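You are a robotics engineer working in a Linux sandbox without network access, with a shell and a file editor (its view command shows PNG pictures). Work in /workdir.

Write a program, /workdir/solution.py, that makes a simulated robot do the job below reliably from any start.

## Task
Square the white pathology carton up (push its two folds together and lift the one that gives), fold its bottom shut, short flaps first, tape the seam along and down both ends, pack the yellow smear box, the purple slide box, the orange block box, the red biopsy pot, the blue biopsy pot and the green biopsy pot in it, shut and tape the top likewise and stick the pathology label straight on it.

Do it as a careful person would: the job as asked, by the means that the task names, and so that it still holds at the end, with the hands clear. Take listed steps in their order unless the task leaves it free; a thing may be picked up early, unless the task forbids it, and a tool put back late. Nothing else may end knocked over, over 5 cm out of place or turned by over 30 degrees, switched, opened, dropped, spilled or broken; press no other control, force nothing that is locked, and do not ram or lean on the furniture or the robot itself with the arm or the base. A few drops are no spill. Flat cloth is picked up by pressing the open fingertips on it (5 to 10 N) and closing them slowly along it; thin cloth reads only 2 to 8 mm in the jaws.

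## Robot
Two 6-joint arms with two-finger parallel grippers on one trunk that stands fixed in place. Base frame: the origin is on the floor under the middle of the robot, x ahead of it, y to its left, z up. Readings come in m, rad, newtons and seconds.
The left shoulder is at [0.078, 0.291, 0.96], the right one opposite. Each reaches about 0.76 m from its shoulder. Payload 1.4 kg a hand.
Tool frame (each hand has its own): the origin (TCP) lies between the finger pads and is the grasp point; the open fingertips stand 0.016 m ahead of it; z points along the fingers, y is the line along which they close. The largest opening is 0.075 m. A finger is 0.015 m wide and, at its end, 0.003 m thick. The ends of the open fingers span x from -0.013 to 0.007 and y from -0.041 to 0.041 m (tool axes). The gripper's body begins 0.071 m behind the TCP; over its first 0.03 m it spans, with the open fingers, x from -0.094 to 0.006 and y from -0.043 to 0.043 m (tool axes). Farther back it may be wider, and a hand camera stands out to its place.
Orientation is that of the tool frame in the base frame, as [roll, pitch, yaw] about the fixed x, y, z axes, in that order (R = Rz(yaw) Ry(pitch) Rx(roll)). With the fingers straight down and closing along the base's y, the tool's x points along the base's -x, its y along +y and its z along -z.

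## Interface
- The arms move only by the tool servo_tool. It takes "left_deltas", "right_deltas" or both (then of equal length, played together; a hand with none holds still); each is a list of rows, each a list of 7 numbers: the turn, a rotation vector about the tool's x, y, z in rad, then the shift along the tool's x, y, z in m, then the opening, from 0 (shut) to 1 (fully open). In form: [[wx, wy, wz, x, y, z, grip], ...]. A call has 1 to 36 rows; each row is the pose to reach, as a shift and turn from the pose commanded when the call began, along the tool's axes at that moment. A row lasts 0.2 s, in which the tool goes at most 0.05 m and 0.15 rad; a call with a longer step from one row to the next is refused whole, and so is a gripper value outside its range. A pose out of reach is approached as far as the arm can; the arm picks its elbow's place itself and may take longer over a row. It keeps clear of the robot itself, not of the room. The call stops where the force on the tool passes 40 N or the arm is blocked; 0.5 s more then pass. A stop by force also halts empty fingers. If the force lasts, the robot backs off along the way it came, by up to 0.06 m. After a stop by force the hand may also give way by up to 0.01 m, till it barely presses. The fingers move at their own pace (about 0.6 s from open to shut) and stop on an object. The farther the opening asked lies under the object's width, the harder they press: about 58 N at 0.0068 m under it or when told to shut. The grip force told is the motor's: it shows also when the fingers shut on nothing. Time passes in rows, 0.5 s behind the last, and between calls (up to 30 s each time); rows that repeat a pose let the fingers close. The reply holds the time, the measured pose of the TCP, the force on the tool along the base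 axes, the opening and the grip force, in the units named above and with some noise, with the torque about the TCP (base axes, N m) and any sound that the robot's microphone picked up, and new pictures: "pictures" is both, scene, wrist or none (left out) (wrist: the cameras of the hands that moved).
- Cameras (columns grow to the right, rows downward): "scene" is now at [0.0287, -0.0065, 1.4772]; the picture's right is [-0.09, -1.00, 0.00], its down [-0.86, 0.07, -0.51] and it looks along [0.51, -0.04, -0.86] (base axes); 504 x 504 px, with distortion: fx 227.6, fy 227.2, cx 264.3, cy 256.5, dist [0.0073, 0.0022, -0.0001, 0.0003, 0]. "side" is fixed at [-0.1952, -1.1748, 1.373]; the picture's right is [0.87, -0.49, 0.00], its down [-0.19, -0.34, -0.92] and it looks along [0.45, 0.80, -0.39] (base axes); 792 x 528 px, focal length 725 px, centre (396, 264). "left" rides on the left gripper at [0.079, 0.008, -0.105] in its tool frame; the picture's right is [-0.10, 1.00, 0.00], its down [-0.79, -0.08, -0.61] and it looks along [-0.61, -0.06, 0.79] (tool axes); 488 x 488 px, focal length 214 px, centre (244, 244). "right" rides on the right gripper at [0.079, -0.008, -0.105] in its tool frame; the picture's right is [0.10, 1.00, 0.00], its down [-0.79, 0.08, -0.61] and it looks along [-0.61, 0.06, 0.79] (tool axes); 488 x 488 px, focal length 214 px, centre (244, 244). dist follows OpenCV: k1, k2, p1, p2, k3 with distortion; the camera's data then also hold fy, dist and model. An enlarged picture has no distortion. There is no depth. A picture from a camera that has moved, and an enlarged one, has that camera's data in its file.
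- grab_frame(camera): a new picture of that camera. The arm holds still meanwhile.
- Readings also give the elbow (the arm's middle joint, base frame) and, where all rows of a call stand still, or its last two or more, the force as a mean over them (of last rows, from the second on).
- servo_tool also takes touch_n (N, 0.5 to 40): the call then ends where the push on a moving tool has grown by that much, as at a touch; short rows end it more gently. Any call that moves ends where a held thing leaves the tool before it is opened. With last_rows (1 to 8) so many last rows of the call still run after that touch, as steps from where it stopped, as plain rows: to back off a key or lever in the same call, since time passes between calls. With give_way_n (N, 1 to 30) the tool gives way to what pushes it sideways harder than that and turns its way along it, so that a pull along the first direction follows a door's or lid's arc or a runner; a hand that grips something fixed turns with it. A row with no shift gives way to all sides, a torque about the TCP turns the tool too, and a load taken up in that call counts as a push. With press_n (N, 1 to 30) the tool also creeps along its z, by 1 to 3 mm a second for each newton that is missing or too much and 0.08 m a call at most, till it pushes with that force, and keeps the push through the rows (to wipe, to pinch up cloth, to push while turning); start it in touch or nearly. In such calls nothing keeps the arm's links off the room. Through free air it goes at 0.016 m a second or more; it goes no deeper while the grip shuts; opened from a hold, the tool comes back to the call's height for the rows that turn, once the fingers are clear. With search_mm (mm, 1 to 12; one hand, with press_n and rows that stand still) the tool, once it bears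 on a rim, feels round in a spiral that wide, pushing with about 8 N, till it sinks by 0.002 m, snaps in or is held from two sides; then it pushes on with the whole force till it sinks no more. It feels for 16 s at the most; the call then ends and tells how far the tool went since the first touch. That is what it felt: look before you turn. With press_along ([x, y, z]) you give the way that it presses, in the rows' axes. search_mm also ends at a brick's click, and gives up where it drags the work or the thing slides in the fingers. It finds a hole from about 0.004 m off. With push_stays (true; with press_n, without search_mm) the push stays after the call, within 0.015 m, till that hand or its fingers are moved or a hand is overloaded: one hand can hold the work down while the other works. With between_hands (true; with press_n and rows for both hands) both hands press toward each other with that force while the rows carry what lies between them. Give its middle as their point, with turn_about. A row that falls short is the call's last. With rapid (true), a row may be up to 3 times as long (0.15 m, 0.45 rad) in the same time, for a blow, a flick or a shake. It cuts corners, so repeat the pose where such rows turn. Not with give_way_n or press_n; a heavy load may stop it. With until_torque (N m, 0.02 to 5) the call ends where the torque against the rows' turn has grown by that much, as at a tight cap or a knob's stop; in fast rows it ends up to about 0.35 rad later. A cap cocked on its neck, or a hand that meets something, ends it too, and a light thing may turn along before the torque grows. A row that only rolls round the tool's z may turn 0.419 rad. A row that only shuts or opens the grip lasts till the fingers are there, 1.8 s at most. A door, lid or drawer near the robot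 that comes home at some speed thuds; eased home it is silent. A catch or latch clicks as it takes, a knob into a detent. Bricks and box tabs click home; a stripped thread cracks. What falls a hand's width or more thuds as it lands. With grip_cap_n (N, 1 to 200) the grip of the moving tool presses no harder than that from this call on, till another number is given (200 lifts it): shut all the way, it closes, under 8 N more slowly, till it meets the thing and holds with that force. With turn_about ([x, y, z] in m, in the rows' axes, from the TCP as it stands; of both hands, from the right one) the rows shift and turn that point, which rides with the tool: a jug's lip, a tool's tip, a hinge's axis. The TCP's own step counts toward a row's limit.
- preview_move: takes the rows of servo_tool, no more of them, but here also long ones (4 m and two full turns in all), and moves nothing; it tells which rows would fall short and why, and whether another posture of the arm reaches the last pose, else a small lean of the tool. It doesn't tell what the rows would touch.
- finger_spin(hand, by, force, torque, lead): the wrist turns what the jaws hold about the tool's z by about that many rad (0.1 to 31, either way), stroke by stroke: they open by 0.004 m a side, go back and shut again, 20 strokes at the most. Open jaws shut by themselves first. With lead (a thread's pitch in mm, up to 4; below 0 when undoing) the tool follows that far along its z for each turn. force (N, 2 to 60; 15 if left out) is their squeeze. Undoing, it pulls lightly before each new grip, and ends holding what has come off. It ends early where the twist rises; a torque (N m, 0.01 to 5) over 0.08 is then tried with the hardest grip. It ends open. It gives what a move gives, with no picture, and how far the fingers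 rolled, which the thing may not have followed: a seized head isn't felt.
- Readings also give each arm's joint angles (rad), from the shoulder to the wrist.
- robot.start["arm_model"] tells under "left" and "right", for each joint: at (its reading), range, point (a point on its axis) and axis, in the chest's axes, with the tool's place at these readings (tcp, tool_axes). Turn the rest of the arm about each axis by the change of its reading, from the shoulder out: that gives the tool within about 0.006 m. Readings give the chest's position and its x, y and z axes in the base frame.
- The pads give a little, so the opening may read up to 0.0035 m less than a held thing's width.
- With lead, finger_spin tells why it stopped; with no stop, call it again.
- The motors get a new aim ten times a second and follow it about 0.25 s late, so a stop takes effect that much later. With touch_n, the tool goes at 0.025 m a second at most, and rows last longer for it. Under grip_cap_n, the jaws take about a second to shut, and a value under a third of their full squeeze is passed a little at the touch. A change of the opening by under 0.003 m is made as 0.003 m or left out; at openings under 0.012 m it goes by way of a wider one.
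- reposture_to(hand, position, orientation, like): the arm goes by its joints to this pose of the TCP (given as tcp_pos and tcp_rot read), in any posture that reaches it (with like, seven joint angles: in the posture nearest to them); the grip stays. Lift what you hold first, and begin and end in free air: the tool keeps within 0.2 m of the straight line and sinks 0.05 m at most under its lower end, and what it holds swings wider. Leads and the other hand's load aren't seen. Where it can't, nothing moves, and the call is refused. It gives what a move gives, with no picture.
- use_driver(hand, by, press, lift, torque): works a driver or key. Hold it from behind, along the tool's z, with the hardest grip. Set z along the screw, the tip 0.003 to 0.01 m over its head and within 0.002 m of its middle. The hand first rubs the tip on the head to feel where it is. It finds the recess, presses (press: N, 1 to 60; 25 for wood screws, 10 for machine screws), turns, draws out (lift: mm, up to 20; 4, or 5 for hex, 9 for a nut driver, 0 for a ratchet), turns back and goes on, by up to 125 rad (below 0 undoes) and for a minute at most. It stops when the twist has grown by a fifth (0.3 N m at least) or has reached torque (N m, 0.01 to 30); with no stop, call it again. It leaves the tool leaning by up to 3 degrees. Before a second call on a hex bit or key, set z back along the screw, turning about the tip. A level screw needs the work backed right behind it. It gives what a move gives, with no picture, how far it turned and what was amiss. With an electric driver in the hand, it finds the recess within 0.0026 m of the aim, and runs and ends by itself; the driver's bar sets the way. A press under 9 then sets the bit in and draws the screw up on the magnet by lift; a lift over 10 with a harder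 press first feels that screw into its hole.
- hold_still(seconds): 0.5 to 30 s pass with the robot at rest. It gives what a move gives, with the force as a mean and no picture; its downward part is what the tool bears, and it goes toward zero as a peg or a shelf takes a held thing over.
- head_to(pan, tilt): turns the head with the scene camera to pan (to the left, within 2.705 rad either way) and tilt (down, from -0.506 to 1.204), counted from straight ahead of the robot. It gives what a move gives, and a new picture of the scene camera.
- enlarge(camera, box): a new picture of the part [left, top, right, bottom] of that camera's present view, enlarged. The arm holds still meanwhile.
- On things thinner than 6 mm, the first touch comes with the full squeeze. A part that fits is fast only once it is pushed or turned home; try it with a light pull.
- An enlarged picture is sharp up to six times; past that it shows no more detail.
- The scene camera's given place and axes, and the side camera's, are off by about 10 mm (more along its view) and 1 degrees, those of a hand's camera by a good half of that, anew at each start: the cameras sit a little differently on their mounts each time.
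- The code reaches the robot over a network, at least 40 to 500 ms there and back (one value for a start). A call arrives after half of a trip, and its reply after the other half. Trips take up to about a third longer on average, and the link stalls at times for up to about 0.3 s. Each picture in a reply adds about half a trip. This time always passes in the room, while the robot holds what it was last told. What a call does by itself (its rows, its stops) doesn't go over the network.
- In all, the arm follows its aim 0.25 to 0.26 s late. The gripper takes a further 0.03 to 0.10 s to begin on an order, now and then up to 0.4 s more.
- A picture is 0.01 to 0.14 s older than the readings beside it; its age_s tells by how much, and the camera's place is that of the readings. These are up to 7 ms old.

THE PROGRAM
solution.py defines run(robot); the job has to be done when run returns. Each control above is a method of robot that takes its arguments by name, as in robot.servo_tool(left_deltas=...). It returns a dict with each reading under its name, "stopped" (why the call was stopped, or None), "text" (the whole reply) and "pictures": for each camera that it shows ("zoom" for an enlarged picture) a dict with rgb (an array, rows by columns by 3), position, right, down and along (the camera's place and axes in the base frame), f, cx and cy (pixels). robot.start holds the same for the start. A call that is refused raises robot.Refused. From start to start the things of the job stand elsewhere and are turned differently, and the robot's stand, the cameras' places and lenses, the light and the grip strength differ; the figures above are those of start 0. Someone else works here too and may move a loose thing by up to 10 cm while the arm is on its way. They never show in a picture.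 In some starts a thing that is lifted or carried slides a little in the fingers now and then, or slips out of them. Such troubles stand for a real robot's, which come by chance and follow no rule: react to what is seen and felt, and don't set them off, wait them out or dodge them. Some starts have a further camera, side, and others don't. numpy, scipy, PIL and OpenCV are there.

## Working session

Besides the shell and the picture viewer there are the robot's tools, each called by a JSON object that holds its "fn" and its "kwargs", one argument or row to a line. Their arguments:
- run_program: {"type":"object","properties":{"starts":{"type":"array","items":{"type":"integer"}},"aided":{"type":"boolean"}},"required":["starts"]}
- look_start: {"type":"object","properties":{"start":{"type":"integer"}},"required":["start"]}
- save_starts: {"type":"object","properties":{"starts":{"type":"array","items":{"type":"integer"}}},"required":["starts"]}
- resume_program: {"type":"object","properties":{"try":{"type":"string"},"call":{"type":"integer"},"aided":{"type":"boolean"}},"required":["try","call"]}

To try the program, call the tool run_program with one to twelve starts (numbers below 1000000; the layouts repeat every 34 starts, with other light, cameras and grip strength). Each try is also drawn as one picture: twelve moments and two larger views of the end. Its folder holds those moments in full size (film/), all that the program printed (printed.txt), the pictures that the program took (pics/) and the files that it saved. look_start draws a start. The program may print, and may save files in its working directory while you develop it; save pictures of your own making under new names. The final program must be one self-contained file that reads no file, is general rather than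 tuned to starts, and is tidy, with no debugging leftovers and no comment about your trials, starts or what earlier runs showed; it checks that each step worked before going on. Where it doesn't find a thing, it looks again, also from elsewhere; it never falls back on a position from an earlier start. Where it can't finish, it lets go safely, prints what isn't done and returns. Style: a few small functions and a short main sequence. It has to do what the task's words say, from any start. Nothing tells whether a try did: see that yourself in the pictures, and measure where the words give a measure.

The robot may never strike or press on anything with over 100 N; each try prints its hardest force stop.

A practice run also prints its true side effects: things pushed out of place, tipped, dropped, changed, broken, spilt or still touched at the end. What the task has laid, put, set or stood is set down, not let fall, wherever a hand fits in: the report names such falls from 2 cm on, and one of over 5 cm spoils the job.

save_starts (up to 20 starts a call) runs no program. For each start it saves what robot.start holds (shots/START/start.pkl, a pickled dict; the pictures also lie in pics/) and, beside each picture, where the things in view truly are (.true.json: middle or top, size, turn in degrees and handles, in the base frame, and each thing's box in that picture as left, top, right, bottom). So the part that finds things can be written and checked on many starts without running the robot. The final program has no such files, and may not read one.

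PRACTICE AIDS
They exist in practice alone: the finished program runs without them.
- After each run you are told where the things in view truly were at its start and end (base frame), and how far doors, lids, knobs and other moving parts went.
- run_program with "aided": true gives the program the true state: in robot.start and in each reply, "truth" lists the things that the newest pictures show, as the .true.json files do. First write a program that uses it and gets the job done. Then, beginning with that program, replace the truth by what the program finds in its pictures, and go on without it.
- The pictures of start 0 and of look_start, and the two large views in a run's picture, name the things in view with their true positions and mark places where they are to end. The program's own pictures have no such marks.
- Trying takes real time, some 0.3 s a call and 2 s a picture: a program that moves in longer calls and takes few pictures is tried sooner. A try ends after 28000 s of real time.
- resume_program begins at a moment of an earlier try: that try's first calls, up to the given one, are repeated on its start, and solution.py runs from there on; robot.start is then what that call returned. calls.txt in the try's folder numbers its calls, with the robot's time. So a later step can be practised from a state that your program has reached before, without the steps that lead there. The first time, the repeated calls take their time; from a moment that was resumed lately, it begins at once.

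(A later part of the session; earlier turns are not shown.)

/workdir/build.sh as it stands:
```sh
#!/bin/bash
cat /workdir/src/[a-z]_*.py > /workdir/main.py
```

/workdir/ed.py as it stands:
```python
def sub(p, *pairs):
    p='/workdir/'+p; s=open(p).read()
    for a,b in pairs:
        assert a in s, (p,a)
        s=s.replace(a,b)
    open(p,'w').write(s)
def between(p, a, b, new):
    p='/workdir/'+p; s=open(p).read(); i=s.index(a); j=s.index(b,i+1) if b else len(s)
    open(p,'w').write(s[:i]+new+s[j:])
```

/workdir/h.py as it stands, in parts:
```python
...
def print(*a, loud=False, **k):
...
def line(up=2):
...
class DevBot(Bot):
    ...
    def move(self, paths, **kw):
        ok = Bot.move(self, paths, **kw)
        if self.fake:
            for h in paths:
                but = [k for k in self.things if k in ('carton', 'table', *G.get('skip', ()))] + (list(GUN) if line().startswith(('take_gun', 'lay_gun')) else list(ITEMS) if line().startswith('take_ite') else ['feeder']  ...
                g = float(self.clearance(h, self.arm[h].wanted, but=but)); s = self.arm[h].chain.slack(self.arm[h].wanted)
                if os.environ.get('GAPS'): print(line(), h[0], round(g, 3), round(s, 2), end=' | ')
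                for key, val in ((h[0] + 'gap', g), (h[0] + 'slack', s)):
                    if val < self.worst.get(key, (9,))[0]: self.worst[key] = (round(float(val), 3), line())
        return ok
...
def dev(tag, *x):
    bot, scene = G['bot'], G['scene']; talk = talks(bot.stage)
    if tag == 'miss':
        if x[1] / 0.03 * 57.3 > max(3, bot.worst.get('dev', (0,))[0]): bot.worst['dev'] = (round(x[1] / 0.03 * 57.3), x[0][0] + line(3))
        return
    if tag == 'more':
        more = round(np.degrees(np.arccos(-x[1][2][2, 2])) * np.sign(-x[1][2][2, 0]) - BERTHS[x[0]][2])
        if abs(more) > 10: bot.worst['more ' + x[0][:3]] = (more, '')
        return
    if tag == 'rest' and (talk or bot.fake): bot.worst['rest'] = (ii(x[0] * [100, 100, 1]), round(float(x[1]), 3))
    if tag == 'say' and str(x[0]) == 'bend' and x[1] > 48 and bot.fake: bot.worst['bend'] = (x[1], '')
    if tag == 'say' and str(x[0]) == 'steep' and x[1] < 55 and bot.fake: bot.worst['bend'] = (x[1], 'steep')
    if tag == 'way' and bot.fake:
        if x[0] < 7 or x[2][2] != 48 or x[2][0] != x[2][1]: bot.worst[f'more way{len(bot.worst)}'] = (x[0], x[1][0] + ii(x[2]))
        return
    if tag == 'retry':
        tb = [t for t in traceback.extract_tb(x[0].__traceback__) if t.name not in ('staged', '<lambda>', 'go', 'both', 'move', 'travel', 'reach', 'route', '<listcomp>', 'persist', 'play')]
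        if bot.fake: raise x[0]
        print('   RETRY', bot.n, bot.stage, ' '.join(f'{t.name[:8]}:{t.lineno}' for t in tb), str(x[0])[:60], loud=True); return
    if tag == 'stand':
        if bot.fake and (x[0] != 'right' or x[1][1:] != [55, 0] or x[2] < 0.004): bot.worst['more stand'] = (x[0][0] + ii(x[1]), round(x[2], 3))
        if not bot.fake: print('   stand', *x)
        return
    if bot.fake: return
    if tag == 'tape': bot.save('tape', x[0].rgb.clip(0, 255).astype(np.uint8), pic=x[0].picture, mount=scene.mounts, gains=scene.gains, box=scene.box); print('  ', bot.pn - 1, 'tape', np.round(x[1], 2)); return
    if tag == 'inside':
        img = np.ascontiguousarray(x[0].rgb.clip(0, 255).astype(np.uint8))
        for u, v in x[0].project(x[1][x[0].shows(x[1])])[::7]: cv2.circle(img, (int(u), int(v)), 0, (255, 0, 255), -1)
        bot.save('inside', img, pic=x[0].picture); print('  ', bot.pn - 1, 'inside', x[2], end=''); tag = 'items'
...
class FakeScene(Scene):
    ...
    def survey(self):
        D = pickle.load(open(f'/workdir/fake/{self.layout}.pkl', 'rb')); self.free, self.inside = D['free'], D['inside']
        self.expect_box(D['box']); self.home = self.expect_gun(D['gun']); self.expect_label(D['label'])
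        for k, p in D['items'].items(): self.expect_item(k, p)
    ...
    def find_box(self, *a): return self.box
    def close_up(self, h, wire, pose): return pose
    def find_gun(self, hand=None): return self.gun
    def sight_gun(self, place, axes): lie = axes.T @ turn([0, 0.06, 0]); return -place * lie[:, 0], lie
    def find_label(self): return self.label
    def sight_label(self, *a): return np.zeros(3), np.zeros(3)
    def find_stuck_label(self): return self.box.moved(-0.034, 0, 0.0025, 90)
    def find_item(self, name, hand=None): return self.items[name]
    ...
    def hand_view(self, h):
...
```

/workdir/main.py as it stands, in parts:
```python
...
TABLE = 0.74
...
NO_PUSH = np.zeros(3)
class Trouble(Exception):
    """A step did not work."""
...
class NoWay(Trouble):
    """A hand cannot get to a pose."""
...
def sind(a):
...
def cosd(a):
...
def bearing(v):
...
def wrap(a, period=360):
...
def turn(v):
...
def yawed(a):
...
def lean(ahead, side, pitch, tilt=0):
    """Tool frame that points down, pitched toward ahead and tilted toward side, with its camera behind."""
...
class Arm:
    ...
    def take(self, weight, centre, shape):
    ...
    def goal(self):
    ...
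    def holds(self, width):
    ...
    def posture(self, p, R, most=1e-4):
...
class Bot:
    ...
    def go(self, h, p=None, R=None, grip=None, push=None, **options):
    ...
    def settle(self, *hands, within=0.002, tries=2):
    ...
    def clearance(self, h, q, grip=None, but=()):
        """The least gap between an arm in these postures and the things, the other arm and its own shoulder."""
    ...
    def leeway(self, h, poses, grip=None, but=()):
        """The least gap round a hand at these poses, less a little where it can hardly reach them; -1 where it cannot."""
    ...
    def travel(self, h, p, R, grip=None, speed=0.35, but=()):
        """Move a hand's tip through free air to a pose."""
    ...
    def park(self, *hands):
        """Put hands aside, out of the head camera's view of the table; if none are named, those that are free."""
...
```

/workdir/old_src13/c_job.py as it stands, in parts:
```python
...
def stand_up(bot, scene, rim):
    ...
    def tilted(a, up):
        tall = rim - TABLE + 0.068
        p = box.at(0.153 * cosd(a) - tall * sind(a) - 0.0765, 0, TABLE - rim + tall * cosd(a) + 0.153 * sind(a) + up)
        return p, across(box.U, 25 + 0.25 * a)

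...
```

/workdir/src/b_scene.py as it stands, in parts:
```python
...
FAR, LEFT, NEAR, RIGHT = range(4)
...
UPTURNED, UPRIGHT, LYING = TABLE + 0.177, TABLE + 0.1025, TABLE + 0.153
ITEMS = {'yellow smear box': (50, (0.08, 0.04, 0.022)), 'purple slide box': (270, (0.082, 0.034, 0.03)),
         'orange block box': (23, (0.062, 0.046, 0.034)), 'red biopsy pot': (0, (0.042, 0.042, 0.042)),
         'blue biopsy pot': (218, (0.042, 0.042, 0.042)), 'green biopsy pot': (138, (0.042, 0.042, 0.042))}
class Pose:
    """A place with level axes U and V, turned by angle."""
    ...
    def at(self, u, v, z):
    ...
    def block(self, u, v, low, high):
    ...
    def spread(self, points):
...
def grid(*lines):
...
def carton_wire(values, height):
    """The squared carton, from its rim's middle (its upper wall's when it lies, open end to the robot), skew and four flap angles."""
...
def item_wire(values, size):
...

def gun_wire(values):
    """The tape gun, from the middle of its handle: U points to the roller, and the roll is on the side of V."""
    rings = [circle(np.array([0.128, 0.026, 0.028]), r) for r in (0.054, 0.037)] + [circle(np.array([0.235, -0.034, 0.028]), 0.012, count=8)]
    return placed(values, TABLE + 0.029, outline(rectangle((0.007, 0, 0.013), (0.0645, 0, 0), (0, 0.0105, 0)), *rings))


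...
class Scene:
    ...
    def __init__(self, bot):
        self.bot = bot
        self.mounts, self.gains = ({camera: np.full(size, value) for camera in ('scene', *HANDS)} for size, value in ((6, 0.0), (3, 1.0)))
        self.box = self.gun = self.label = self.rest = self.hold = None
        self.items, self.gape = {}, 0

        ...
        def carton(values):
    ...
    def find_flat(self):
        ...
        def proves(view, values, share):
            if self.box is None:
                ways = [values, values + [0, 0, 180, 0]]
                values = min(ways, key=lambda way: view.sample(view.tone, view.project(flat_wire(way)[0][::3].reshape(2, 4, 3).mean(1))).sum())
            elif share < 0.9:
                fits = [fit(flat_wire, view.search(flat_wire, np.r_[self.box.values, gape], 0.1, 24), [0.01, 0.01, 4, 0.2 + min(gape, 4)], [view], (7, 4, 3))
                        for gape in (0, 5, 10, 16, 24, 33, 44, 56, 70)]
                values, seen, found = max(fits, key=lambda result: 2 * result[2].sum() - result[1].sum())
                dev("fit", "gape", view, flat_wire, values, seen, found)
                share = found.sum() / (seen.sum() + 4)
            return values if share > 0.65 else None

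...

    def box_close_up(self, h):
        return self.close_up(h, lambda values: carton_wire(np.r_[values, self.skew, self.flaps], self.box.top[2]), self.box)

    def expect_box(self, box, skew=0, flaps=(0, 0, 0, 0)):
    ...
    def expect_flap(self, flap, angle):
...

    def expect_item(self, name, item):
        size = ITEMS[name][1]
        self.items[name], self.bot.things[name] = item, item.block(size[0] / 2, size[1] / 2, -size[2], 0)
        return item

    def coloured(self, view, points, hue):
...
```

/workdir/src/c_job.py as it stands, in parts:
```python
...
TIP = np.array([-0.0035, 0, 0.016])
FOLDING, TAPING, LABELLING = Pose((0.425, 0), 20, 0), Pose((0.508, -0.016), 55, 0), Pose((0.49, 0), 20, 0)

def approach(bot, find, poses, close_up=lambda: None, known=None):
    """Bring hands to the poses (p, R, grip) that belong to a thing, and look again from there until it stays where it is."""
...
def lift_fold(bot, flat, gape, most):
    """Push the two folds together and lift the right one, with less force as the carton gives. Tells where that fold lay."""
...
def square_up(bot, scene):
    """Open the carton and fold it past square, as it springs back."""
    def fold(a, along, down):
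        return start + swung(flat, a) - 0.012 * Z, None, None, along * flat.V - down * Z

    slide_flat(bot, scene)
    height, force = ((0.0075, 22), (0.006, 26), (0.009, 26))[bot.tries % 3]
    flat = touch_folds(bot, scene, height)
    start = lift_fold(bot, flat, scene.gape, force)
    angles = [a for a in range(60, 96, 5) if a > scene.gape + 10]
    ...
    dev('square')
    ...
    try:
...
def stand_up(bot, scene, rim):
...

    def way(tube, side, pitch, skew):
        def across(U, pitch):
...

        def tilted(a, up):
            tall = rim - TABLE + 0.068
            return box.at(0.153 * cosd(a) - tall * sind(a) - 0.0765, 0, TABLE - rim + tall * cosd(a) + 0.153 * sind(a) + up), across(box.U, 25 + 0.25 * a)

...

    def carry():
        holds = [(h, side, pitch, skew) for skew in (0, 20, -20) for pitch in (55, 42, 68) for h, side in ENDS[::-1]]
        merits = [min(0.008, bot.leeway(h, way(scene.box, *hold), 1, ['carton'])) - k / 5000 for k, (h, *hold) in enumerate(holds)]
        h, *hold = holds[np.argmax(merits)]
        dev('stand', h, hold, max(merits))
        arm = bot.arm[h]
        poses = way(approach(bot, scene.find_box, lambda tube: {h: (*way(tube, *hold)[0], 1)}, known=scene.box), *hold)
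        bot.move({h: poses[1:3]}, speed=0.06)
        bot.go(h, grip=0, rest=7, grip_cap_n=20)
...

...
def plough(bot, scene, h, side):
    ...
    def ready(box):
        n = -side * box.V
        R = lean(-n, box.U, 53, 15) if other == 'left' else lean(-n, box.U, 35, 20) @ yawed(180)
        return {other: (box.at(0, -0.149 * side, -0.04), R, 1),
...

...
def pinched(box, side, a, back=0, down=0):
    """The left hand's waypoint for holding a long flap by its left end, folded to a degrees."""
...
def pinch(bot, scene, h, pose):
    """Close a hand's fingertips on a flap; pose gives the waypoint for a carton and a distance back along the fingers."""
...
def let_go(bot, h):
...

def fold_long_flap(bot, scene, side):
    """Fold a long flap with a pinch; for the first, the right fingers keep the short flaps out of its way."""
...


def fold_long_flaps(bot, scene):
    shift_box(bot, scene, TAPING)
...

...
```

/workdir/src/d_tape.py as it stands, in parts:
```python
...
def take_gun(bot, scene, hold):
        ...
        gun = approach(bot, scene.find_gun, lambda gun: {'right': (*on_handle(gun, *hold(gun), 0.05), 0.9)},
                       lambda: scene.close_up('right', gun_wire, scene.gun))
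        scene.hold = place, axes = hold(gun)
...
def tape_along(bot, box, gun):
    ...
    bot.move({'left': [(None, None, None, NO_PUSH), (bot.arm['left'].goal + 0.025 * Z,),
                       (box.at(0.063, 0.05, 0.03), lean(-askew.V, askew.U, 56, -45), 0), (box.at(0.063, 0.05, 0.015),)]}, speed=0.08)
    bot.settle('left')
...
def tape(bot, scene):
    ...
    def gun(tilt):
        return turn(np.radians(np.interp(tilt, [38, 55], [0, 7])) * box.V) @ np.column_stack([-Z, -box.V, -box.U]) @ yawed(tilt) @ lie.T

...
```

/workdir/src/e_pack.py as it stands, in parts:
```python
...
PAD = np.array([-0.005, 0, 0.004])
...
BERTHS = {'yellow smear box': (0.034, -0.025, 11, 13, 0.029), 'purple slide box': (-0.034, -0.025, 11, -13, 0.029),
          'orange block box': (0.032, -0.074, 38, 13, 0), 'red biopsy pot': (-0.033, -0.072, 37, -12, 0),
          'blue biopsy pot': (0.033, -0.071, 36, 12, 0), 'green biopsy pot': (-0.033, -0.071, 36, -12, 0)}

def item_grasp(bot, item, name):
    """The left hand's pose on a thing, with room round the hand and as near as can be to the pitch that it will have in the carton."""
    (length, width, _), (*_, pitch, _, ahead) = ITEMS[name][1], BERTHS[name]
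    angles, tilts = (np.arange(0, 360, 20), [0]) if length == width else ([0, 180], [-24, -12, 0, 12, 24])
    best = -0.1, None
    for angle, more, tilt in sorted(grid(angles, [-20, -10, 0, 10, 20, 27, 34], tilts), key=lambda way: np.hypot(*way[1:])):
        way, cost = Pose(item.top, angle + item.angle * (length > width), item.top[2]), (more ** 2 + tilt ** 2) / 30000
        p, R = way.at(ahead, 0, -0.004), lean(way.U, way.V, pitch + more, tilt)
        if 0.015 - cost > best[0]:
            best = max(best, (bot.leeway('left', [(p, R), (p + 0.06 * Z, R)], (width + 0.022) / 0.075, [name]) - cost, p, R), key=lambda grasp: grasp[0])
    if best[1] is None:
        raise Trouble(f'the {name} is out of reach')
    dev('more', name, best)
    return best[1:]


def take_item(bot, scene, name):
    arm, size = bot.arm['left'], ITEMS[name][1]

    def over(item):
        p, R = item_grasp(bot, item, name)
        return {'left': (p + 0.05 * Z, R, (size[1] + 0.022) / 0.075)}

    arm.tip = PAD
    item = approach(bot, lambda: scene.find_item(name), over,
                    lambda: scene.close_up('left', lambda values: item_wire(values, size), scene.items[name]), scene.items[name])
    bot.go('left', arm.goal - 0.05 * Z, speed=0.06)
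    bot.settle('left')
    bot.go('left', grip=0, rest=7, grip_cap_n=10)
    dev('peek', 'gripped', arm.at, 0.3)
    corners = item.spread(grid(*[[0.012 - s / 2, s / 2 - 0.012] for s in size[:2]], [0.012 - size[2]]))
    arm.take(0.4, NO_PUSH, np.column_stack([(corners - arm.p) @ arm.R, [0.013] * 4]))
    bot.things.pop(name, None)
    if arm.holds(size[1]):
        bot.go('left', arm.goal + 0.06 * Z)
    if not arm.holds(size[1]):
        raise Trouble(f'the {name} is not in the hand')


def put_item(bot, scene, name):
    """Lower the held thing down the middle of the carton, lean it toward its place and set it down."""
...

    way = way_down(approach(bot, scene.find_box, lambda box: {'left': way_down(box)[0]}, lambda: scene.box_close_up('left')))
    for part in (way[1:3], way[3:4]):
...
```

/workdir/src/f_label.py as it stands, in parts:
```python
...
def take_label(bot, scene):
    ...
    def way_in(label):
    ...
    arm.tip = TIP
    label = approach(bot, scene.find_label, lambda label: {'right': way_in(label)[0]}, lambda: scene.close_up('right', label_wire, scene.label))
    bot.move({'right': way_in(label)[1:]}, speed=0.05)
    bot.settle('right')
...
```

```bash
cd /workdir && cp -r src old_src15 && python - <<'E'
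from ed import *
# close-ups take a view
sub('src/b_scene.py',
 ('''    def close_up(self, h, wire, pose):
        """A thing's pose as this arm has it, from the hand's own camera; None if it is not there."""
        view = self.hand_view(h)

        def raised''','''    def close_up(self, view, wire, pose):
        """A thing's pose as an arm has it, from a picture of its own camera; None if it is not there."""
        def raised'''),
 ('''    def box_close_up(self, h):
        return self.close_up(h, lambda values: carton_wire(np.r_[values, self.skew, self.flaps], self.box.top[2]), self.box)
''','''    def box_close_up(self):
        return self.close_up(self.hand_view('left'), lambda values: carton_wire(np.r_[values, self.skew, self.flaps], self.box.top[2]), self.box)
'''),
 ('''    def expect_item(self, name, item):
        size = ITEMS[name][1]
        self.items[name], self.bot.things[name] = item, item.block(size[0] / 2, size[1] / 2, -size[2], 0)
        return item
''','''    def item_close_up(self, name):
        """A thing's pose from the left hand's camera, which also tells where its neighbours stand now."""
        view, found = self.hand_view('left'), {}
        for other, (_, size) in ITEMS.items():
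            if other == name or other in self.bot.things and np.linalg.norm(self.items[other].top - self.items[name].top) < 0.13:
                found[other] = self.close_up(view, lambda values: item_wire(values, size), self.items[other])
                self.bot.things[other] = item_block(found[other] or self.items[other], size)
        return found[name]

    def expect_item(self, name, item):
        self.items[name], self.bot.things[name] = item, item_block(item, ITEMS[name][1])
        return item
'''),
 ('''def gun_wire(values):''','''def item_block(item, size):
    return item.block(size[0] / 2, size[1] / 2, -size[2], 0)


def gun_wire(values):'''),
 ("self.items, self.gape = {}, 0","self.items, self.gape, self.pried = {}, 0, False"),
 ("elif share < 0.9:","elif share < 0.9 and self.pried:"),
)
sub('src/d_tape.py', ("scene.close_up('right', gun_wire","scene.close_up(scene.hand_view('right'), gun_wire"))
sub('src/f_label.py', ("""    label = approach(bot, scene.find_label, lambda label: {'right': way_in(label)[0]}, lambda: scene.close_up('right', label_wire, scene.label))""",
"""    label = approach(bot, scene.find_label, lambda label: {'right': way_in(label)[0]},
                     lambda: scene.close_up(scene.hand_view('right'), label_wire, scene.label))"""))
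between('src/e_pack.py','def item_grasp','def put_item','''def item_grasp(bot, item, name):
    """The left hand's pose and opening on a thing, with room round the hand and as near as can be to the pitch that it will have
    in the carton. A hand that has to tilt far to reach a box takes it in the middle."""
    (length, width, _), (*_, pitch, _, ahead) = ITEMS[name][1], BERTHS[name]
    angles, tilts = (np.arange(0, 360, 20), [0]) if length == width else ([0, 180], [-24, -15, -6, 0, 6, 15, 24])
    ways = grid(angles, np.unique(np.minimum(np.array([-20, -10, 0, 10, 20, 27, 34]), 57 - pitch)), tilts)
    costs = (ways[:, 1] ** 2 + 3 * ways[:, 2] ** 2) / 30000 + 0.03 * (np.abs(ways[:, 2]) > 6)
    best = -0.2, None
    for (angle, more, tilt), cost in zip(ways[costs.argsort()], np.sort(costs)):
        way = Pose(item.top, angle + item.angle * (length > width), item.top[2])
        p, R = way.at(ahead * (abs(tilt) <= 6), 0, -0.004), lean(way.U, way.V, pitch + more, tilt)
        if 0.015 - cost > best[0]:
            best = max(best, (bot.leeway('left', [(p, R), (p + 0.06 * Z, R)], (width + 0.016) / 0.075, [name]) - cost, p, R), key=lambda grasp: grasp[0])
    if best[1] is None:
        raise Trouble(f'the {name} is out of reach')
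    dev('more', name, best)
    room = bot.clearance('left', bot.arm['left'].posture(*best[1:]), (width + 0.022) / 0.075, ('table', name))
    return *best[1:], (width + np.clip(0.011 + room, 0.011, 0.022)) / 0.075


def grip_item(bot, scene, name):
    def over(item):
        p, R, grip = item_grasp(bot, item, name)
        return {'left': (p + 0.05 * Z, R, grip)}

    arm = bot.arm['left']
    arm.tip = PAD
    item = approach(bot, lambda: scene.find_item(name), over, lambda: scene.item_close_up(name), scene.items[name])
    bot.go('left', arm.goal - 0.05 * Z, speed=0.05)
    dev('say', 'down', (arm.at - arm.goal) * 1000, arm.grip * 75)
    if arm.at[2] > arm.goal[2] + 0.012:
        raise Trouble(f'the fingers do not get down beside the {name}')
    bot.settle('left')
    bot.go('left', grip=0, rest=7, grip_cap_n=10)
    dev('peek', 'gripped', arm.at, 0.3)
    return item


def swivel_item(bot, scene, name, item):
    """Turn the gripped box where it lies, until its length points more to the arm's base."""
    arm = bot.arm['left']
    swing = np.clip(wrap(bearing(item.top - arm.chain.points[0]) - item.angle, 180), -30, 30)
    scene.expect_item(name, Pose(scene.items[name].top, item.angle + swing, scene.items[name].top[2]))
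    bot.go('left', arm.goal + 0.002 * Z, yawed(swing) @ arm.R, spin=0.3)
    bot.go('left', grip=(ITEMS[name][1][1] + 0.016) / 0.075, rest=4, grip_cap_n=200)
    bot.go('left', arm.goal + 0.06 * Z, speed=0.08)


def take_item(bot, scene, name):
    arm, size = bot.arm['left'], ITEMS[name][1]
    item = grip_item(bot, scene, name)
    for _ in range(2):
        if abs(arm.R[2, 1]) > sind(10):
            swivel_item(bot, scene, name, item)
            item = grip_item(bot, scene, name)
    corners = item.spread(grid(*[[0.012 - s / 2, s / 2 - 0.012] for s in size[:2]], [0.012 - size[2]]))
    arm.take(0.4, NO_PUSH, np.column_stack([(corners - arm.p) @ arm.R, [0.013] * 4]))
    bot.things.pop(name, None)
    if arm.holds(size[1]):
        bot.go('left', arm.goal + 0.06 * Z)
    if not arm.holds(size[1]):
        raise Trouble(f'the {name} is not in the hand')


''')
sub('src/e_pack.py', ("lambda: scene.box_close_up('left')","scene.box_close_up"))
sub('h.py', ("def close_up(self, h, wire, pose): return pose","def close_up(self, view, wire, pose): return pose"),
  ("self.free, self.inside = D['free'], D['inside']","self.free, self.inside = D['free'], D['inside'] - float(os.environ.get('EDGE', 0))"),
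  ("line().startswith('take_ite')","line().startswith(('take_ite', 'grip_ite', 'swivel_i'))"),
  ("    if tag == 'more':\n","    if tag == 'more':\n        if abs(x[1][2][2, 1]) > 0.15: bot.worst['more tilt' + x[0][:3]] = (round(x[1][0], 3), '')\n"))
sub('src/c_job.py',
 ("    start = lift_fold(bot, flat, scene.gape, force)","    scene.pried = True\n    start = lift_fold(bot, flat, scene.gape, force)"),
 ("lean(-n, box.U, 35, 20) @ yawed(180)","lean(-n, box.U, np.interp(box.top[2], [UPRIGHT, UPTURNED], [22, 35]), 20) @ yawed(180)"),
 ("TAPING, LABELLING = Pose((0.425, 0), 20, 0), Pose((0.508, -0.016), 55, 0)","TAPING, LABELLING = Pose((0.425, 0), 20, 0), Pose((0.508, -0.025), 58, 0)"),
 ("def way(tube, side, pitch, skew):","def way(tube, side, pitch, skew, steep):"),
 ("            return box.at(0.153 * cosd(a) - tall * sind(a) - 0.0765, 0, TABLE - rim + tall * cosd(a) + 0.153 * sind(a) + up), across(box.U, 25 + 0.25 * a)",
  "            p = box.at(0.153 * cosd(a) - tall * sind(a) - 0.0765, 0, TABLE - rim + tall * cosd(a) + 0.153 * sind(a) + up)\n            return p, across(box.U, np.interp(a, [0, 20], [40, 38] if steep else [25, 30]))"),
 ("holds = [(h, side, pitch, skew) for skew in (0, 20, -20) for pitch","holds = [(h, side, pitch, skew, steep) for steep in (0, 1) for skew in (0, 20, -20) for pitch"),
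 ("        dev('stand', h, hold, max(merits))\n","        dev('stand', h, hold, max(merits))\n        if max(merits) < -0.5:\n            raise NoWay('the carton is out of reach')\n"),
)
between('src/c_job.py','def fold_long_flap(bot','def fold_long_flaps','''def press_short_flaps(bot, box):
    """Press both short flaps down with the open right fingers, which go in beyond the middle to miss the near flap's edge."""
    arm = bot.arm['right']
    arm.tip = TIP
    bot.travel('right', box.at(-0.012, 0, 0.1), lean(box.U, box.V, 36), 1)
    bot.go('right', box.at(0.02, 0, 0.035))
    bot.settle('right')
    bot.move({'right': [(box.at(0.02, 0, -0.018),), (box.at(-0.012, 0, -0.018),)]}, speed=0.05)
    dev('peek', 'pressed', box.top, 0.4)
    if arm.at[2] > box.top[2] + 0.004:
        raise Trouble('the short flaps do not go down')


def fold_long_flap(bot, scene, side):
    """Fold a long flap with a pinch; for the first, the right fingers keep the short flaps out of its way."""
    flap = FAR if side > 0 else NEAR
    start, first = max(scene.flaps[flap], 0), max(scene.flaps[[FAR, NEAR]]) < 20
    bot.park('right')
    box = pinch(bot, scene, 'left', lambda box, back: pinched(box, side, start, back))
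    if first:
        press_short_flaps(bot, box)
    with contextlib.suppress(Stopped):
        bot.move({'left': [pinched(box, side, a, 0, 4) for a in np.linspace(start, 45, 4)[1:]]}, speed=0.05, spin=0.4)
    if first:
        bot.move({'right': [(box.at(-0.015, 0, 0.1),), (box.at(-0.06, -0.06, 0.13),)]})
    with contextlib.suppress(Stopped):
        bot.move({'left': [pinched(box, side, a, 0, 6) for a in (60, 72, 84)]}, spin=0.4, rest=40)
    dev('84')
    bot.move({'left': [pinched(box, side, a) for a in (65, 45)]}, spin=0.4)
    let_go(bot, 'left')
    scene.expect_flap(flap, 43)


''')
sub('src/d_tape.py',
 ("        return turn(np.radians(np.interp(tilt, [38, 55], [0, 7])) * box.V) @ np.column_stack","        aside = np.interp(tilt, [38, 55], [0, 1]) * np.interp(box.top[2], [UPRIGHT, UPTURNED], [6, -1])\n        return turn(np.radians(aside) * box.V) @ np.column_stack"),
 ("box.at(0.063, 0.05,","box.at(0.063, 0.065,"))
E
NOROUTE=1 CUT=330 TAIL=40 G=-0.012 S=0 ./go.sh "" rub "all" all
```

```text
0 | stand more stand=r[-1 55 0 0]@0.008 | stand2 more stand=r[-1 55 0 0]@0.008
1 | stand more stand=r[-1 42 0 0]@0.008 | stand2 more stand=r[-1 55 0 0]@0.008 | yellow more yel=11@
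2 | stand more stand=r[-1 55 0 0]@0.008 | stand2 more stand=r[-1 55 0 0]@0.008
3 | stand more stand=r[-1 42 0 0]@0.008 | stand2 more stand=r[-1 55 0 0]@0.008
4 | stand more stand=r[-1 42 0 0]@0.008 | stand2 more stand=r[-1 55 0 0]@0.008
5 | stand more stand=r[-1 42 -20 0]@0.005 | gunturn rest=[30 -39 69]@0.013 | stand2 more stand=r[-1 55 0 0]@0.008
6 | stand more stand=l[1 42 -20 0]@0.005 | stand2 more stand=r[-1 55 0 0]@0.008
7 | stand more stand=r[-1 55 0 0]@0.008 | stand2 more stand=r[-1 55 0 0]@0.008
8 | stand more stand=r[-1 42 0 0]@0.008 | stand2 more stand=r[-1 55 0 0]@0.008
9 | stand more stand=r[-1 42 0 0]@0.008 | stand2 more stand=r[-1 55 0 0]@0.008
10 | stand more stand=r[-1 42 0 0]@0.008 | stand2 more stand=r[-1 55 0 0]@0.008
11 | stand more stand=r[-1 55 0 0]@0.008 | stand2 more stand=r[-1 55 0 0]@0.008
12 | stand more stand=r[-1 55 0 0]@0.008 | stand2 more stand=r[-1 55 0 0]@0.008
13 | stand more stand=r[-1 55 0 0]@0.008 | stand2 more stand=r[-1 55 0 0]@0.008
14 | stand more stand=r[-1 42 0 0]@0.008 | stand2 more stand=r[-1 55 0 0]@0.008
15 | stand more stand=r[-1 55 0 0]@0.008 | stand2 more stand=r[-1 55 0 0]@0.008
16 | stand more stand=r[-1 55 0 0]@0.008 | stand2 more stand=r[-1 55 0 0]@0.008
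17 | stand more stand=r[-1 42 0 0]@0.008 | stand2 more stand=r[-1 55 0 0]@0.008
18 | stand more stand=r[-1 42 0 0]@0.008 | stand2 more stand=r[-1 55 0 0]@0.008
19 | stand more stand=r[-1 55 -20 0]@0.006 | stand2 more stand=r[-1 55 0 0]@0.008 | stick bend=64@
20 | stand more stand=r[-1 42 -20 0]@0.005 | stand2 more stand=r[-1 55 0 0]@0.008 | stick bend=56@
21 | stand more stand=r[-1 55 0 0]@0.008 | stand2 more stand=r[-1 55 0 0]@0.008
22 | stand more stand=r[-1 55 0 0]@0.008 | stand2 more stand=r[-1 55 0 0]@0.008
23 | stand more stand=r[-1 55 0 1]@0.004 | longs more way0=7@l[1 -1 48] | stand2 more stand=r[-1 55 -20 0]@0.006 | yellow dev=5@lput_item:1913 | purple dev=7@lput_item:1917 | orange dev=5@lput_item:1913 | red dev=5@lput_item:1913 | blue dev=8@lput_item:1923 | green dev=8@lput_item:1923
24 | stand more stand=r[-1 42 0 0]@0.008 | stand2 more stand=r[-1 55 0 0]@0.008
25 | stand more stand=r[-1 55 0 0]@0.008 | stand2 more stand=r[-1 55 0 0]@0.008 | purple more pur=21@
26 | stand more stand=l[1 42 -20 0]@0.005 | stand2 more stand=r[-1 55 0 0]@0.008
27 | stand more stand=r[-1 55 0 0]@0.008 | stand2 more stand=r[-1 55 0 0]@0.008
28 | stand more stand=r[-1 42 0 0]@0.008 | stand2 more stand=r[-1 55 0 0]@0.008 | yellow more yel=11@
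29 | stand more stand=r[-1 55 -20 0]@0.006 | stand2 more stand=r[-1 55 0 0]@0.008
30 | stand more stand=r[-1 42 0 0]@0.008 | stand2 more stand=r[-1 55 0 0]@0.008
31 | stand more stand=r[-1 55 0 0]@0.008 | stand2 more stand=r[-1 55 0 0]@0.008 | orange more ora=-20@
32 | stand more stand=r[-1 42 -20 0]@0.005 | gunturn rest=[26 -10 -59]@0.009 | stand2 more stand=r[-1 55 0 0]@0.008
33 | stand more stand=r[-1 55 0 0]@0.008 | gunturn rest=[35 -39 58]@0.012 | stand2 more stand=r[-1 55 0 0]@0.008 | purple more tiltpur=-0.041@ | purple more pur=27@ | stick bend=72@
```

```bash
cd /workdir && python - <<'E'
from ed import *
sub('h.py', ("if bot.fake and (x[0] != 'right' or x[1][1:] != [55, 0] or x[2] < 0.004)","if bot.fake and (x[1][3] or x[2] < 0.004)"),
 ("    if tag == 'more':\n","    if tag == 'more':\n        if os.environ.get('MORE') or not bot.fake and talk: print('   grasp', x[0][:3], round(x[1][0], 3), 'tilt', round(np.degrees(np.arcsin(x[1][2][2, 1]))), 'pitch', round(np.degrees(np.arccos(-x[1][2][2, 2]))), end='')\n"))
E
for n in 33 21 25; do MORE=1 NOROUTE=1 TAIL=40 CUT=400 ./go.sh "" orange "all" $n | grep -E "grasp"; done
```

```text
   grasp yel 0.015 tilt 0 pitch 11   grasp yel 0.015 tilt 0 pitch 11   grasp yel 0.015 tilt 0 pitch 11== yellow lgap=0.099@put_item:1922 lslack=0.617@take_ite:1898 0.1s
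   grasp pur -0.041 tilt -15 pitch 26   grasp pur -0.041 tilt -15 pitch 26   grasp pur -0.041 tilt -15 pitch 26   grasp pur -0.031 tilt -6 pitch 38   grasp pur -0.031 tilt -6 pitch 38   grasp pur -0.031 tilt -6 pitch 38== purple more tiltpur=-0.041@ more pur=27@ lgap=0.103@put_item:1917 lslack=0.521@put_item:1922 3.2s
   grasp ora 0.012 tilt 0 pitch 28   grasp ora 0.012 tilt 0 pitch 28   grasp ora 0.012 tilt 0 pitch 28== orange lgap=0.082@put_item:1915 lslack=0.599@take_ite:1898 0.2s
   grasp yel -0.007 tilt -6 pitch 6   grasp yel -0.007 tilt -6 pitch 6   grasp yel -0.007 tilt -6 pitch 6== yellow lgap=0.111@put_item:1922 lslack=0.17@grip_ite:1867 1.0s
   grasp pur 0.015 tilt 0 pitch 11   grasp pur 0.015 tilt 0 pitch 11   grasp pur 0.015 tilt 0 pitch 11== purple lgap=0.113@put_item:1922 lslack=0.522@put_item:1922 0.2s
   grasp ora 0.012 tilt 0 pitch 28   grasp ora 0.012 tilt 0 pitch 28   grasp ora 0.012 tilt 0 pitch 28== orange lgap=0.091@put_item:1915 lslack=0.622@take_ite:1898 0.2s
   grasp yel 0.015 tilt 0 pitch 11   grasp yel 0.015 tilt 0 pitch 11   grasp yel 0.015 tilt 0 pitch 11== yellow lgap=0.111@put_item:1922 lslack=0.671@put_item:1923 0.1s
   grasp pur -0.006 tilt -6 pitch 32   grasp pur -0.006 tilt -6 pitch 32   grasp pur -0.006 tilt -6 pitch 32== purple more pur=21@ lgap=0.113@put_item:1922 lslack=0.347@take_ite:1898 1.0s
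   grasp ora 0.012 tilt 0 pitch 28   grasp ora 0.012 tilt 0 pitch 28   grasp ora 0.012 tilt 0 pitch 28== orange lgap=0.091@put_item:1915 lslack=0.613@take_ite:1898 0.2s
```

```bash
cd /workdir && EDGE=0.015 NOROUTE=1 CUT=330 TAIL=40 G=-0.012 S=0 ./go.sh "" rub "all" all
```

```text
1 | yellow more yel=11@
5 | gunturn rest=[32 -33 -96]@0.008
19 | stick bend=64@
20 | gunturn rest=[32 -20 111]@0.012 | stick bend=56@
23 | stand more stand=r[-1 55 0 1]@0.004 | longs more way0=7@l[1 -1 48] | yellow dev=5@lput_item:1913 | purple dev=7@lput_item:1917 | orange dev=5@lput_item:1913 | red dev=5@lput_item:1913 | blue dev=8@lput_item:1923 | green dev=8@lput_item:1923
25 | purple more pur=21@
28 | yellow more yel=11@
31 | orange more ora=-20@
32 | gunturn rest=[26 -10 -59]@0.009
33 | gunturn rest=[35 -39 58]@0.012 | purple more tiltpur=-0.041@ | purple more pur=27@ | stick bend=72@
```

```bash
cd /workdir && ./go.sh "" rub "all" none && cat solution.py conf.json && python -m pyflakes main.py | grep -v "'dev'" | head; ls runs | tail -3
```

```text
import sys; sys.path.insert(0,'/workdir')
from h import staged
def run(robot): staged(robot)
{"from": "", "until": "rub", "talk": ["all"], "only": []}109_start33
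109_start5
109_start9
python3.13: No module named pyflakes
```

{"fn": "run_program", "kwargs": {
  "starts": [39,43,57,67,62,55,40,54,66,60,59,49],
  "aided": true
}}

```text
start 39: the program ran to its end; ended at 1697 s after 1127 calls; force stops 0; side effects: none; picture: runs/110_start39/film.png
truly, at the start (base frame, m): white pathology carton middle [0.45, 0.143, 0.742], turned -74.0 degrees; yellow smear box middle [0.521, 0.558, 0.755], turned 149.0 degrees; white pathology carton inside top [0.407, 0.131, 0.818], turned -74.0 degrees; purple slide box middle [0.428, 0.415, 0.759], turned 150.0 degrees; orange block box middle [0.475, 0.486, 0.761], turned 143.0 degrees; red biopsy pot middle [0.349, 0.467, 0.765], turned 147.0 degrees; blue biopsy pot middle [0.395, 0.538, 0.765], turned 147.0 degrees; green biopsy pot middle [0.441, 0.609, 0.765], turned 147.0 degrees; pathology label middle [0.454, -0.371, 0.815], turned -86.0 degrees; white pathology carton back bottom flap middle [0.405, -0.025, 0.751], turned to 0.0 degrees (shut 90.0, open 0.0); white pathology carton front bottom flap middle [0.364, 0.119, 0.742], turned to 0.0 degrees (shut 90.0, open 0.0); white pathology carton left bottom flap middle [0.358, 0.154, 0.748], turned to 0.0 degrees (shut 90.0, open 0.0); white pathology carton right bottom flap middle [0.418, -0.058, 0.744], turned to -0.0 degrees (shut 90.0, open 0.0); white pathology carton back wall middle [0.49, -0.001, 0.751], turned to 178.0 degrees (shut 90.0, open 0.0); white pathology carton left wall middle [0.44, 0.177, 0.748], turned to 2.0 degrees (shut 90.0, open 0.0); white pathology carton right wall middle [0.5, -0.035, 0.744], turned to 2.0 degrees (shut 90.0, open 0.0)
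truly, at the end (base frame, m): white pathology carton middle [0.409, 0.039, 0.792], turned 98.0 degrees; yellow smear box middle [0.45, 0.039, 0.757], turned -82.0 degrees; white pathology carton inside top [0.485, 0.05, 0.748], turned 98.0 degrees; purple slide box middle [0.522, 0.051, 0.761], turned -81.0 degrees; orange block box middle [0.448, 0.112, 0.764], turned -82.0 degrees; red biopsy pot middle [0.511, 0.129, 0.768], turned 171.0 degrees; blue biopsy pot middle [0.524, -0.01, 0.768], turned -6.0 degrees; green biopsy pot middle [0.464, -0.02, 0.768], turned -12.0 degrees; pathology label middle [0.45, 0.046, 0.845], turned 9.0 degrees; specimen tray middle [0.441, 0.508, 0.746], turned 147.0 degrees; label feeder middle [0.48, -0.37, 0.777], turned -86.0 degrees
truly, parts that move: white pathology carton back bottom flap turns from 90 (shut) to 0 (open) degrees: 0 at the start, -14 to 90.3 on the way, 90 at the end; white pathology carton front bottom flap turns from 90 (shut) to 0 (open) degrees: 0 at the start, -0.8 to 90.3 on the way, 90 at the end; white pathology carton left bottom flap turns from 90 (shut) to 0 (open) degrees: 0 at the start, 0 to 149.6 on the way, 89.7 at the end; white pathology carton right bottom flap turns from 90 (shut) to 0 (open) degrees: -0 at the start, -0 to 140.8 on the way, 89.7 at the end; white pathology carton back wall turns from 90 (shut) to 0 (open) degrees: 178 at the start, 45 to 178 on the way, 91 at the end; white pathology carton left wall turns from 90 (shut) to 0 (open) degrees: 2 at the start, 2 to 135 on the way, 89 at the end; white pathology carton right wall turns from 90 (shut) to 0 (open) degrees: 2 at the start, 2 to 135 on the way, 89 at the end; white pathology carton left top flap turns from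 90 (shut) to 0 (open) degrees: 0 at the start, -2.6 to 130 on the way, 89.9 at the end

start 43: the program ran to its end; ended at 1296 s after 782 calls; force stops 0; side effects: none; picture: runs/110_start43/film.png
truly, at the start (base frame, m): white pathology carton middle [0.477, 0.031, 0.742], turned -83.0 degrees; yellow smear box middle [0.528, 0.404, 0.755], turned 158.0 degrees; white pathology carton inside top [0.433, 0.026, 0.818], turned -83.0 degrees; purple slide box middle [0.458, 0.249, 0.759], turned 159.0 degrees; orange block box middle [0.493, 0.327, 0.761], turned 152.0 degrees; red biopsy pot middle [0.372, 0.288, 0.765], turned 156.0 degrees; blue biopsy pot middle [0.407, 0.366, 0.765], turned 156.0 degrees; green biopsy pot middle [0.442, 0.443, 0.765], turned 156.0 degrees; pathology label middle [0.49, -0.513, 0.815], turned -106.0 degrees; white pathology carton front bottom flap middle [0.389, 0.021, 0.742], turned to 0.0 degrees (shut 90.0, open 0.0); white pathology carton left bottom flap middle [0.389, 0.056, 0.748], turned to 0.0 degrees (shut 90.0, open 0.0); white pathology carton back bottom flap middle [0.407, -0.128, 0.751], turned to 0.0 degrees (shut 90.0, open 0.0); white pathology carton right bottom flap middle [0.415, -0.162, 0.744], turned to -0.0 degrees (shut 90.0, open 0.0); white pathology carton left wall middle [0.473, 0.066, 0.748], turned to 2.0 degrees (shut 90.0, open 0.0); white pathology carton back wall middle [0.495, -0.118, 0.751], turned to 178.0 degrees (shut 90.0, open 0.0); white pathology carton right wall middle [0.499, -0.153, 0.744], turned to 2.0 degrees (shut 90.0, open 0.0)
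truly, at the end (base frame, m): white pathology carton middle [0.579, -0.057, 0.866], turned 11.0 degrees; yellow smear box middle [0.528, 0.404, 0.755], turned 158.0 degrees; white pathology carton inside top [0.565, 0.019, 0.911], turned 11.0 degrees; purple slide box middle [0.459, 0.249, 0.759], turned 159.0 degrees; orange block box middle [0.493, 0.327, 0.761], turned 152.0 degrees; red biopsy pot middle [0.372, 0.288, 0.765], turned 156.0 degrees; blue biopsy pot middle [0.407, 0.366, 0.765], turned 156.0 degrees; green biopsy pot middle [0.442, 0.443, 0.765], turned 156.0 degrees; pathology label middle [0.49, -0.513, 0.815], turned -106.0 degrees; label feeder middle [0.515, -0.52, 0.777], turned -106.0 degrees; red tape gun middle [0.401, -0.309, 0.769], turned 60.0 degrees; specimen tray middle [0.457, 0.343, 0.746], turned 156.0 degrees
truly, parts that move: white pathology carton front bottom flap turns from 90 (shut) to 0 (open) degrees: 0 at the start, 0 to 90.3 on the way, 90.2 at the end; white pathology carton left bottom flap turns from 90 (shut) to 0 (open) degrees: 0 at the start, 0 to 147.8 on the way, 90 at the end; white pathology carton back bottom flap turns from 90 (shut) to 0 (open) degrees: 0 at the start, -25.3 to 90.3 on the way, 90.3 at the end; white pathology carton right bottom flap turns from 90 (shut) to 0 (open) degrees: -0 at the start, -0 to 147.2 on the way, 90 at the end; white pathology carton left wall turns from 90 (shut) to 0 (open) degrees: 2 at the start, 2 to 99.3 on the way, 88.4 at the end; white pathology carton back wall turns from 90 (shut) to 0 (open) degrees: 178 at the start, 45 to 178 on the way, 91.6 at the end; white pathology carton right wall turns from 90 (shut) to 0 (open) degrees: 2 at the start, 2 to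 135 on the way, 87.4 at the end; white pathology carton left top flap turns from 90 (shut) to 0 (open) degrees: 0 at the start, 0 to 1.2 on the way, 1.1 at the end
   RETRY 484 tipover overturn:1331 carry:1605 clasp:1576 approach:1174 the left hand cannot reach [ 0.452 -0.08   0.915]
   RETRY 522 tipover tip_over:1615 overturn:1339 the carton has not turned over
   RETRY 534 tipover overturn:1331 carry:1605 clasp:1576 approach:1174 the left hand cannot reach [ 0.452 -0.08   0.915]
   RETRY 572 tipover tip_over:1615 overturn:1339 the carton has not turned over
   RETRY 584 tipover overturn:1331 carry:1605 clasp:1576 approach:1174 the left hand cannot reach [ 0.452 -0.08   0.915]
   RETRY 622 tipover tip_over:1615 overturn:1339 the carton has not turned over
   RETRY 634 tipover overturn:1331 carry:1605 clasp:1576 approach:1174 the left hand cannot reach [ 0.452 -0.08   0.915]
   RETRY 672 tipover tip_over:1615 overturn:1339 the carton has not turned over
   RETRY 684 tipover overturn:1331 carry:1605 clasp:1576 approach:1174 the left hand cannot reach [ 0.452 -0.08   0.915]
   RETRY 722 tipover tip_over:1615 overturn:1339 the carton has not turned over
   RETRY 734 tipover overturn:1331 carry:1605 clasp:1576 approach:1174 the left hand cannot reach [ 0.452 -0.08   0.915]
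   RETRY 772 tipover tip_over:1615 overturn:1339 the carton has not turned over
FAIL tipover persist:2063 tip_over:1615 overturn:1339 the carton has not turned over call 782

start 57: the program ran to its end; ended at 1127 s after 685 calls; force stops 0; side effects: none; picture: runs/110_start57/film.png
truly, at the start (base frame, m): white pathology carton middle [0.52, -0.032, 0.742], turned -91.0 degrees; yellow smear box middle [0.471, 0.225, 0.755], turned -12.0 degrees; white pathology carton inside top [0.476, -0.031, 0.818], turned -91.0 degrees; purple slide box middle [0.511, 0.39, 0.759], turned -11.0 degrees; orange block box middle [0.491, 0.308, 0.761], turned -18.0 degrees; red biopsy pot middle [0.604, 0.368, 0.765], turned -14.0 degrees; blue biopsy pot middle [0.584, 0.285, 0.765], turned -14.0 degrees; green biopsy pot middle [0.564, 0.203, 0.765], turned -14.0 degrees; pathology label middle [0.492, -0.554, 0.815], turned -81.0 degrees; white pathology carton front bottom flap middle [0.432, -0.03, 0.742], turned to 0.0 degrees (shut 90.0, open 0.0); white pathology carton left bottom flap middle [0.436, 0.005, 0.748], turned to 0.0 degrees (shut 90.0, open 0.0); white pathology carton back bottom flap middle [0.429, -0.18, 0.751], turned to 0.0 degrees (shut 90.0, open 0.0); white pathology carton left wall middle [0.521, 0.003, 0.748], turned to 2.0 degrees (shut 90.0, open 0.0); white pathology carton back wall middle [0.517, -0.182, 0.751], turned to 178.0 degrees (shut 90.0, open 0.0); specimen tray middle [0.53, 0.298, 0.746], turned -14.0 degrees; white pathology carton left top flap middle [0.606, 0.001, 0.748], turned to 0.0 degrees (shut 90.0, open 0.0)
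truly, at the end (base frame, m): white pathology carton middle [0.578, 0.002, 0.895], turned 12.0 degrees; yellow smear box middle [0.472, 0.225, 0.755], turned -11.0 degrees; white pathology carton inside top [0.569, 0.045, 0.819], turned 12.0 degrees; purple slide box middle [0.511, 0.39, 0.759], turned -10.0 degrees; orange block box middle [0.491, 0.308, 0.761], turned -17.0 degrees; red biopsy pot middle [0.604, 0.368, 0.765], turned -13.0 degrees; blue biopsy pot middle [0.584, 0.286, 0.765], turned -13.0 degrees; green biopsy pot middle [0.564, 0.203, 0.765], turned -13.0 degrees; pathology label middle [0.492, -0.554, 0.815], turned -81.0 degrees; label feeder middle [0.518, -0.55, 0.777], turned -81.0 degrees; red tape gun middle [0.426, -0.262, 0.769], turned -58.0 degrees
truly, parts that move: white pathology carton front bottom flap turns from 90 (shut) to 0 (open) degrees: 0 at the start, 0 to 90.3 on the way, 90.2 at the end; white pathology carton left bottom flap turns from 90 (shut) to 0 (open) degrees: 0 at the start, 0 to 145.7 on the way, 90 at the end; white pathology carton back bottom flap turns from 90 (shut) to 0 (open) degrees: 0 at the start, -25.9 to 90.3 on the way, 90.3 at the end; white pathology carton left wall turns from 90 (shut) to 0 (open) degrees: 2 at the start, 2 to 135 on the way, 87.5 at the end; white pathology carton back wall turns from 90 (shut) to 0 (open) degrees: 178 at the start, 45 to 178 on the way, 92.5 at the end; white pathology carton left top flap turns from 90 (shut) to 0 (open) degrees: 0 at the start, -2.5 to 1.3 on the way, 1.1 at the end; white pathology carton front top flap turns from 90 (shut) to 0 (open) degrees: 0 at the start, 0 to 1.3 on the way, 0.6 at the end; white pathology carton right bottom flap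 turns from 90 (shut) to 0 (open) degrees: -0 at the start, -0 to 146.6 on the way, 90 at the end
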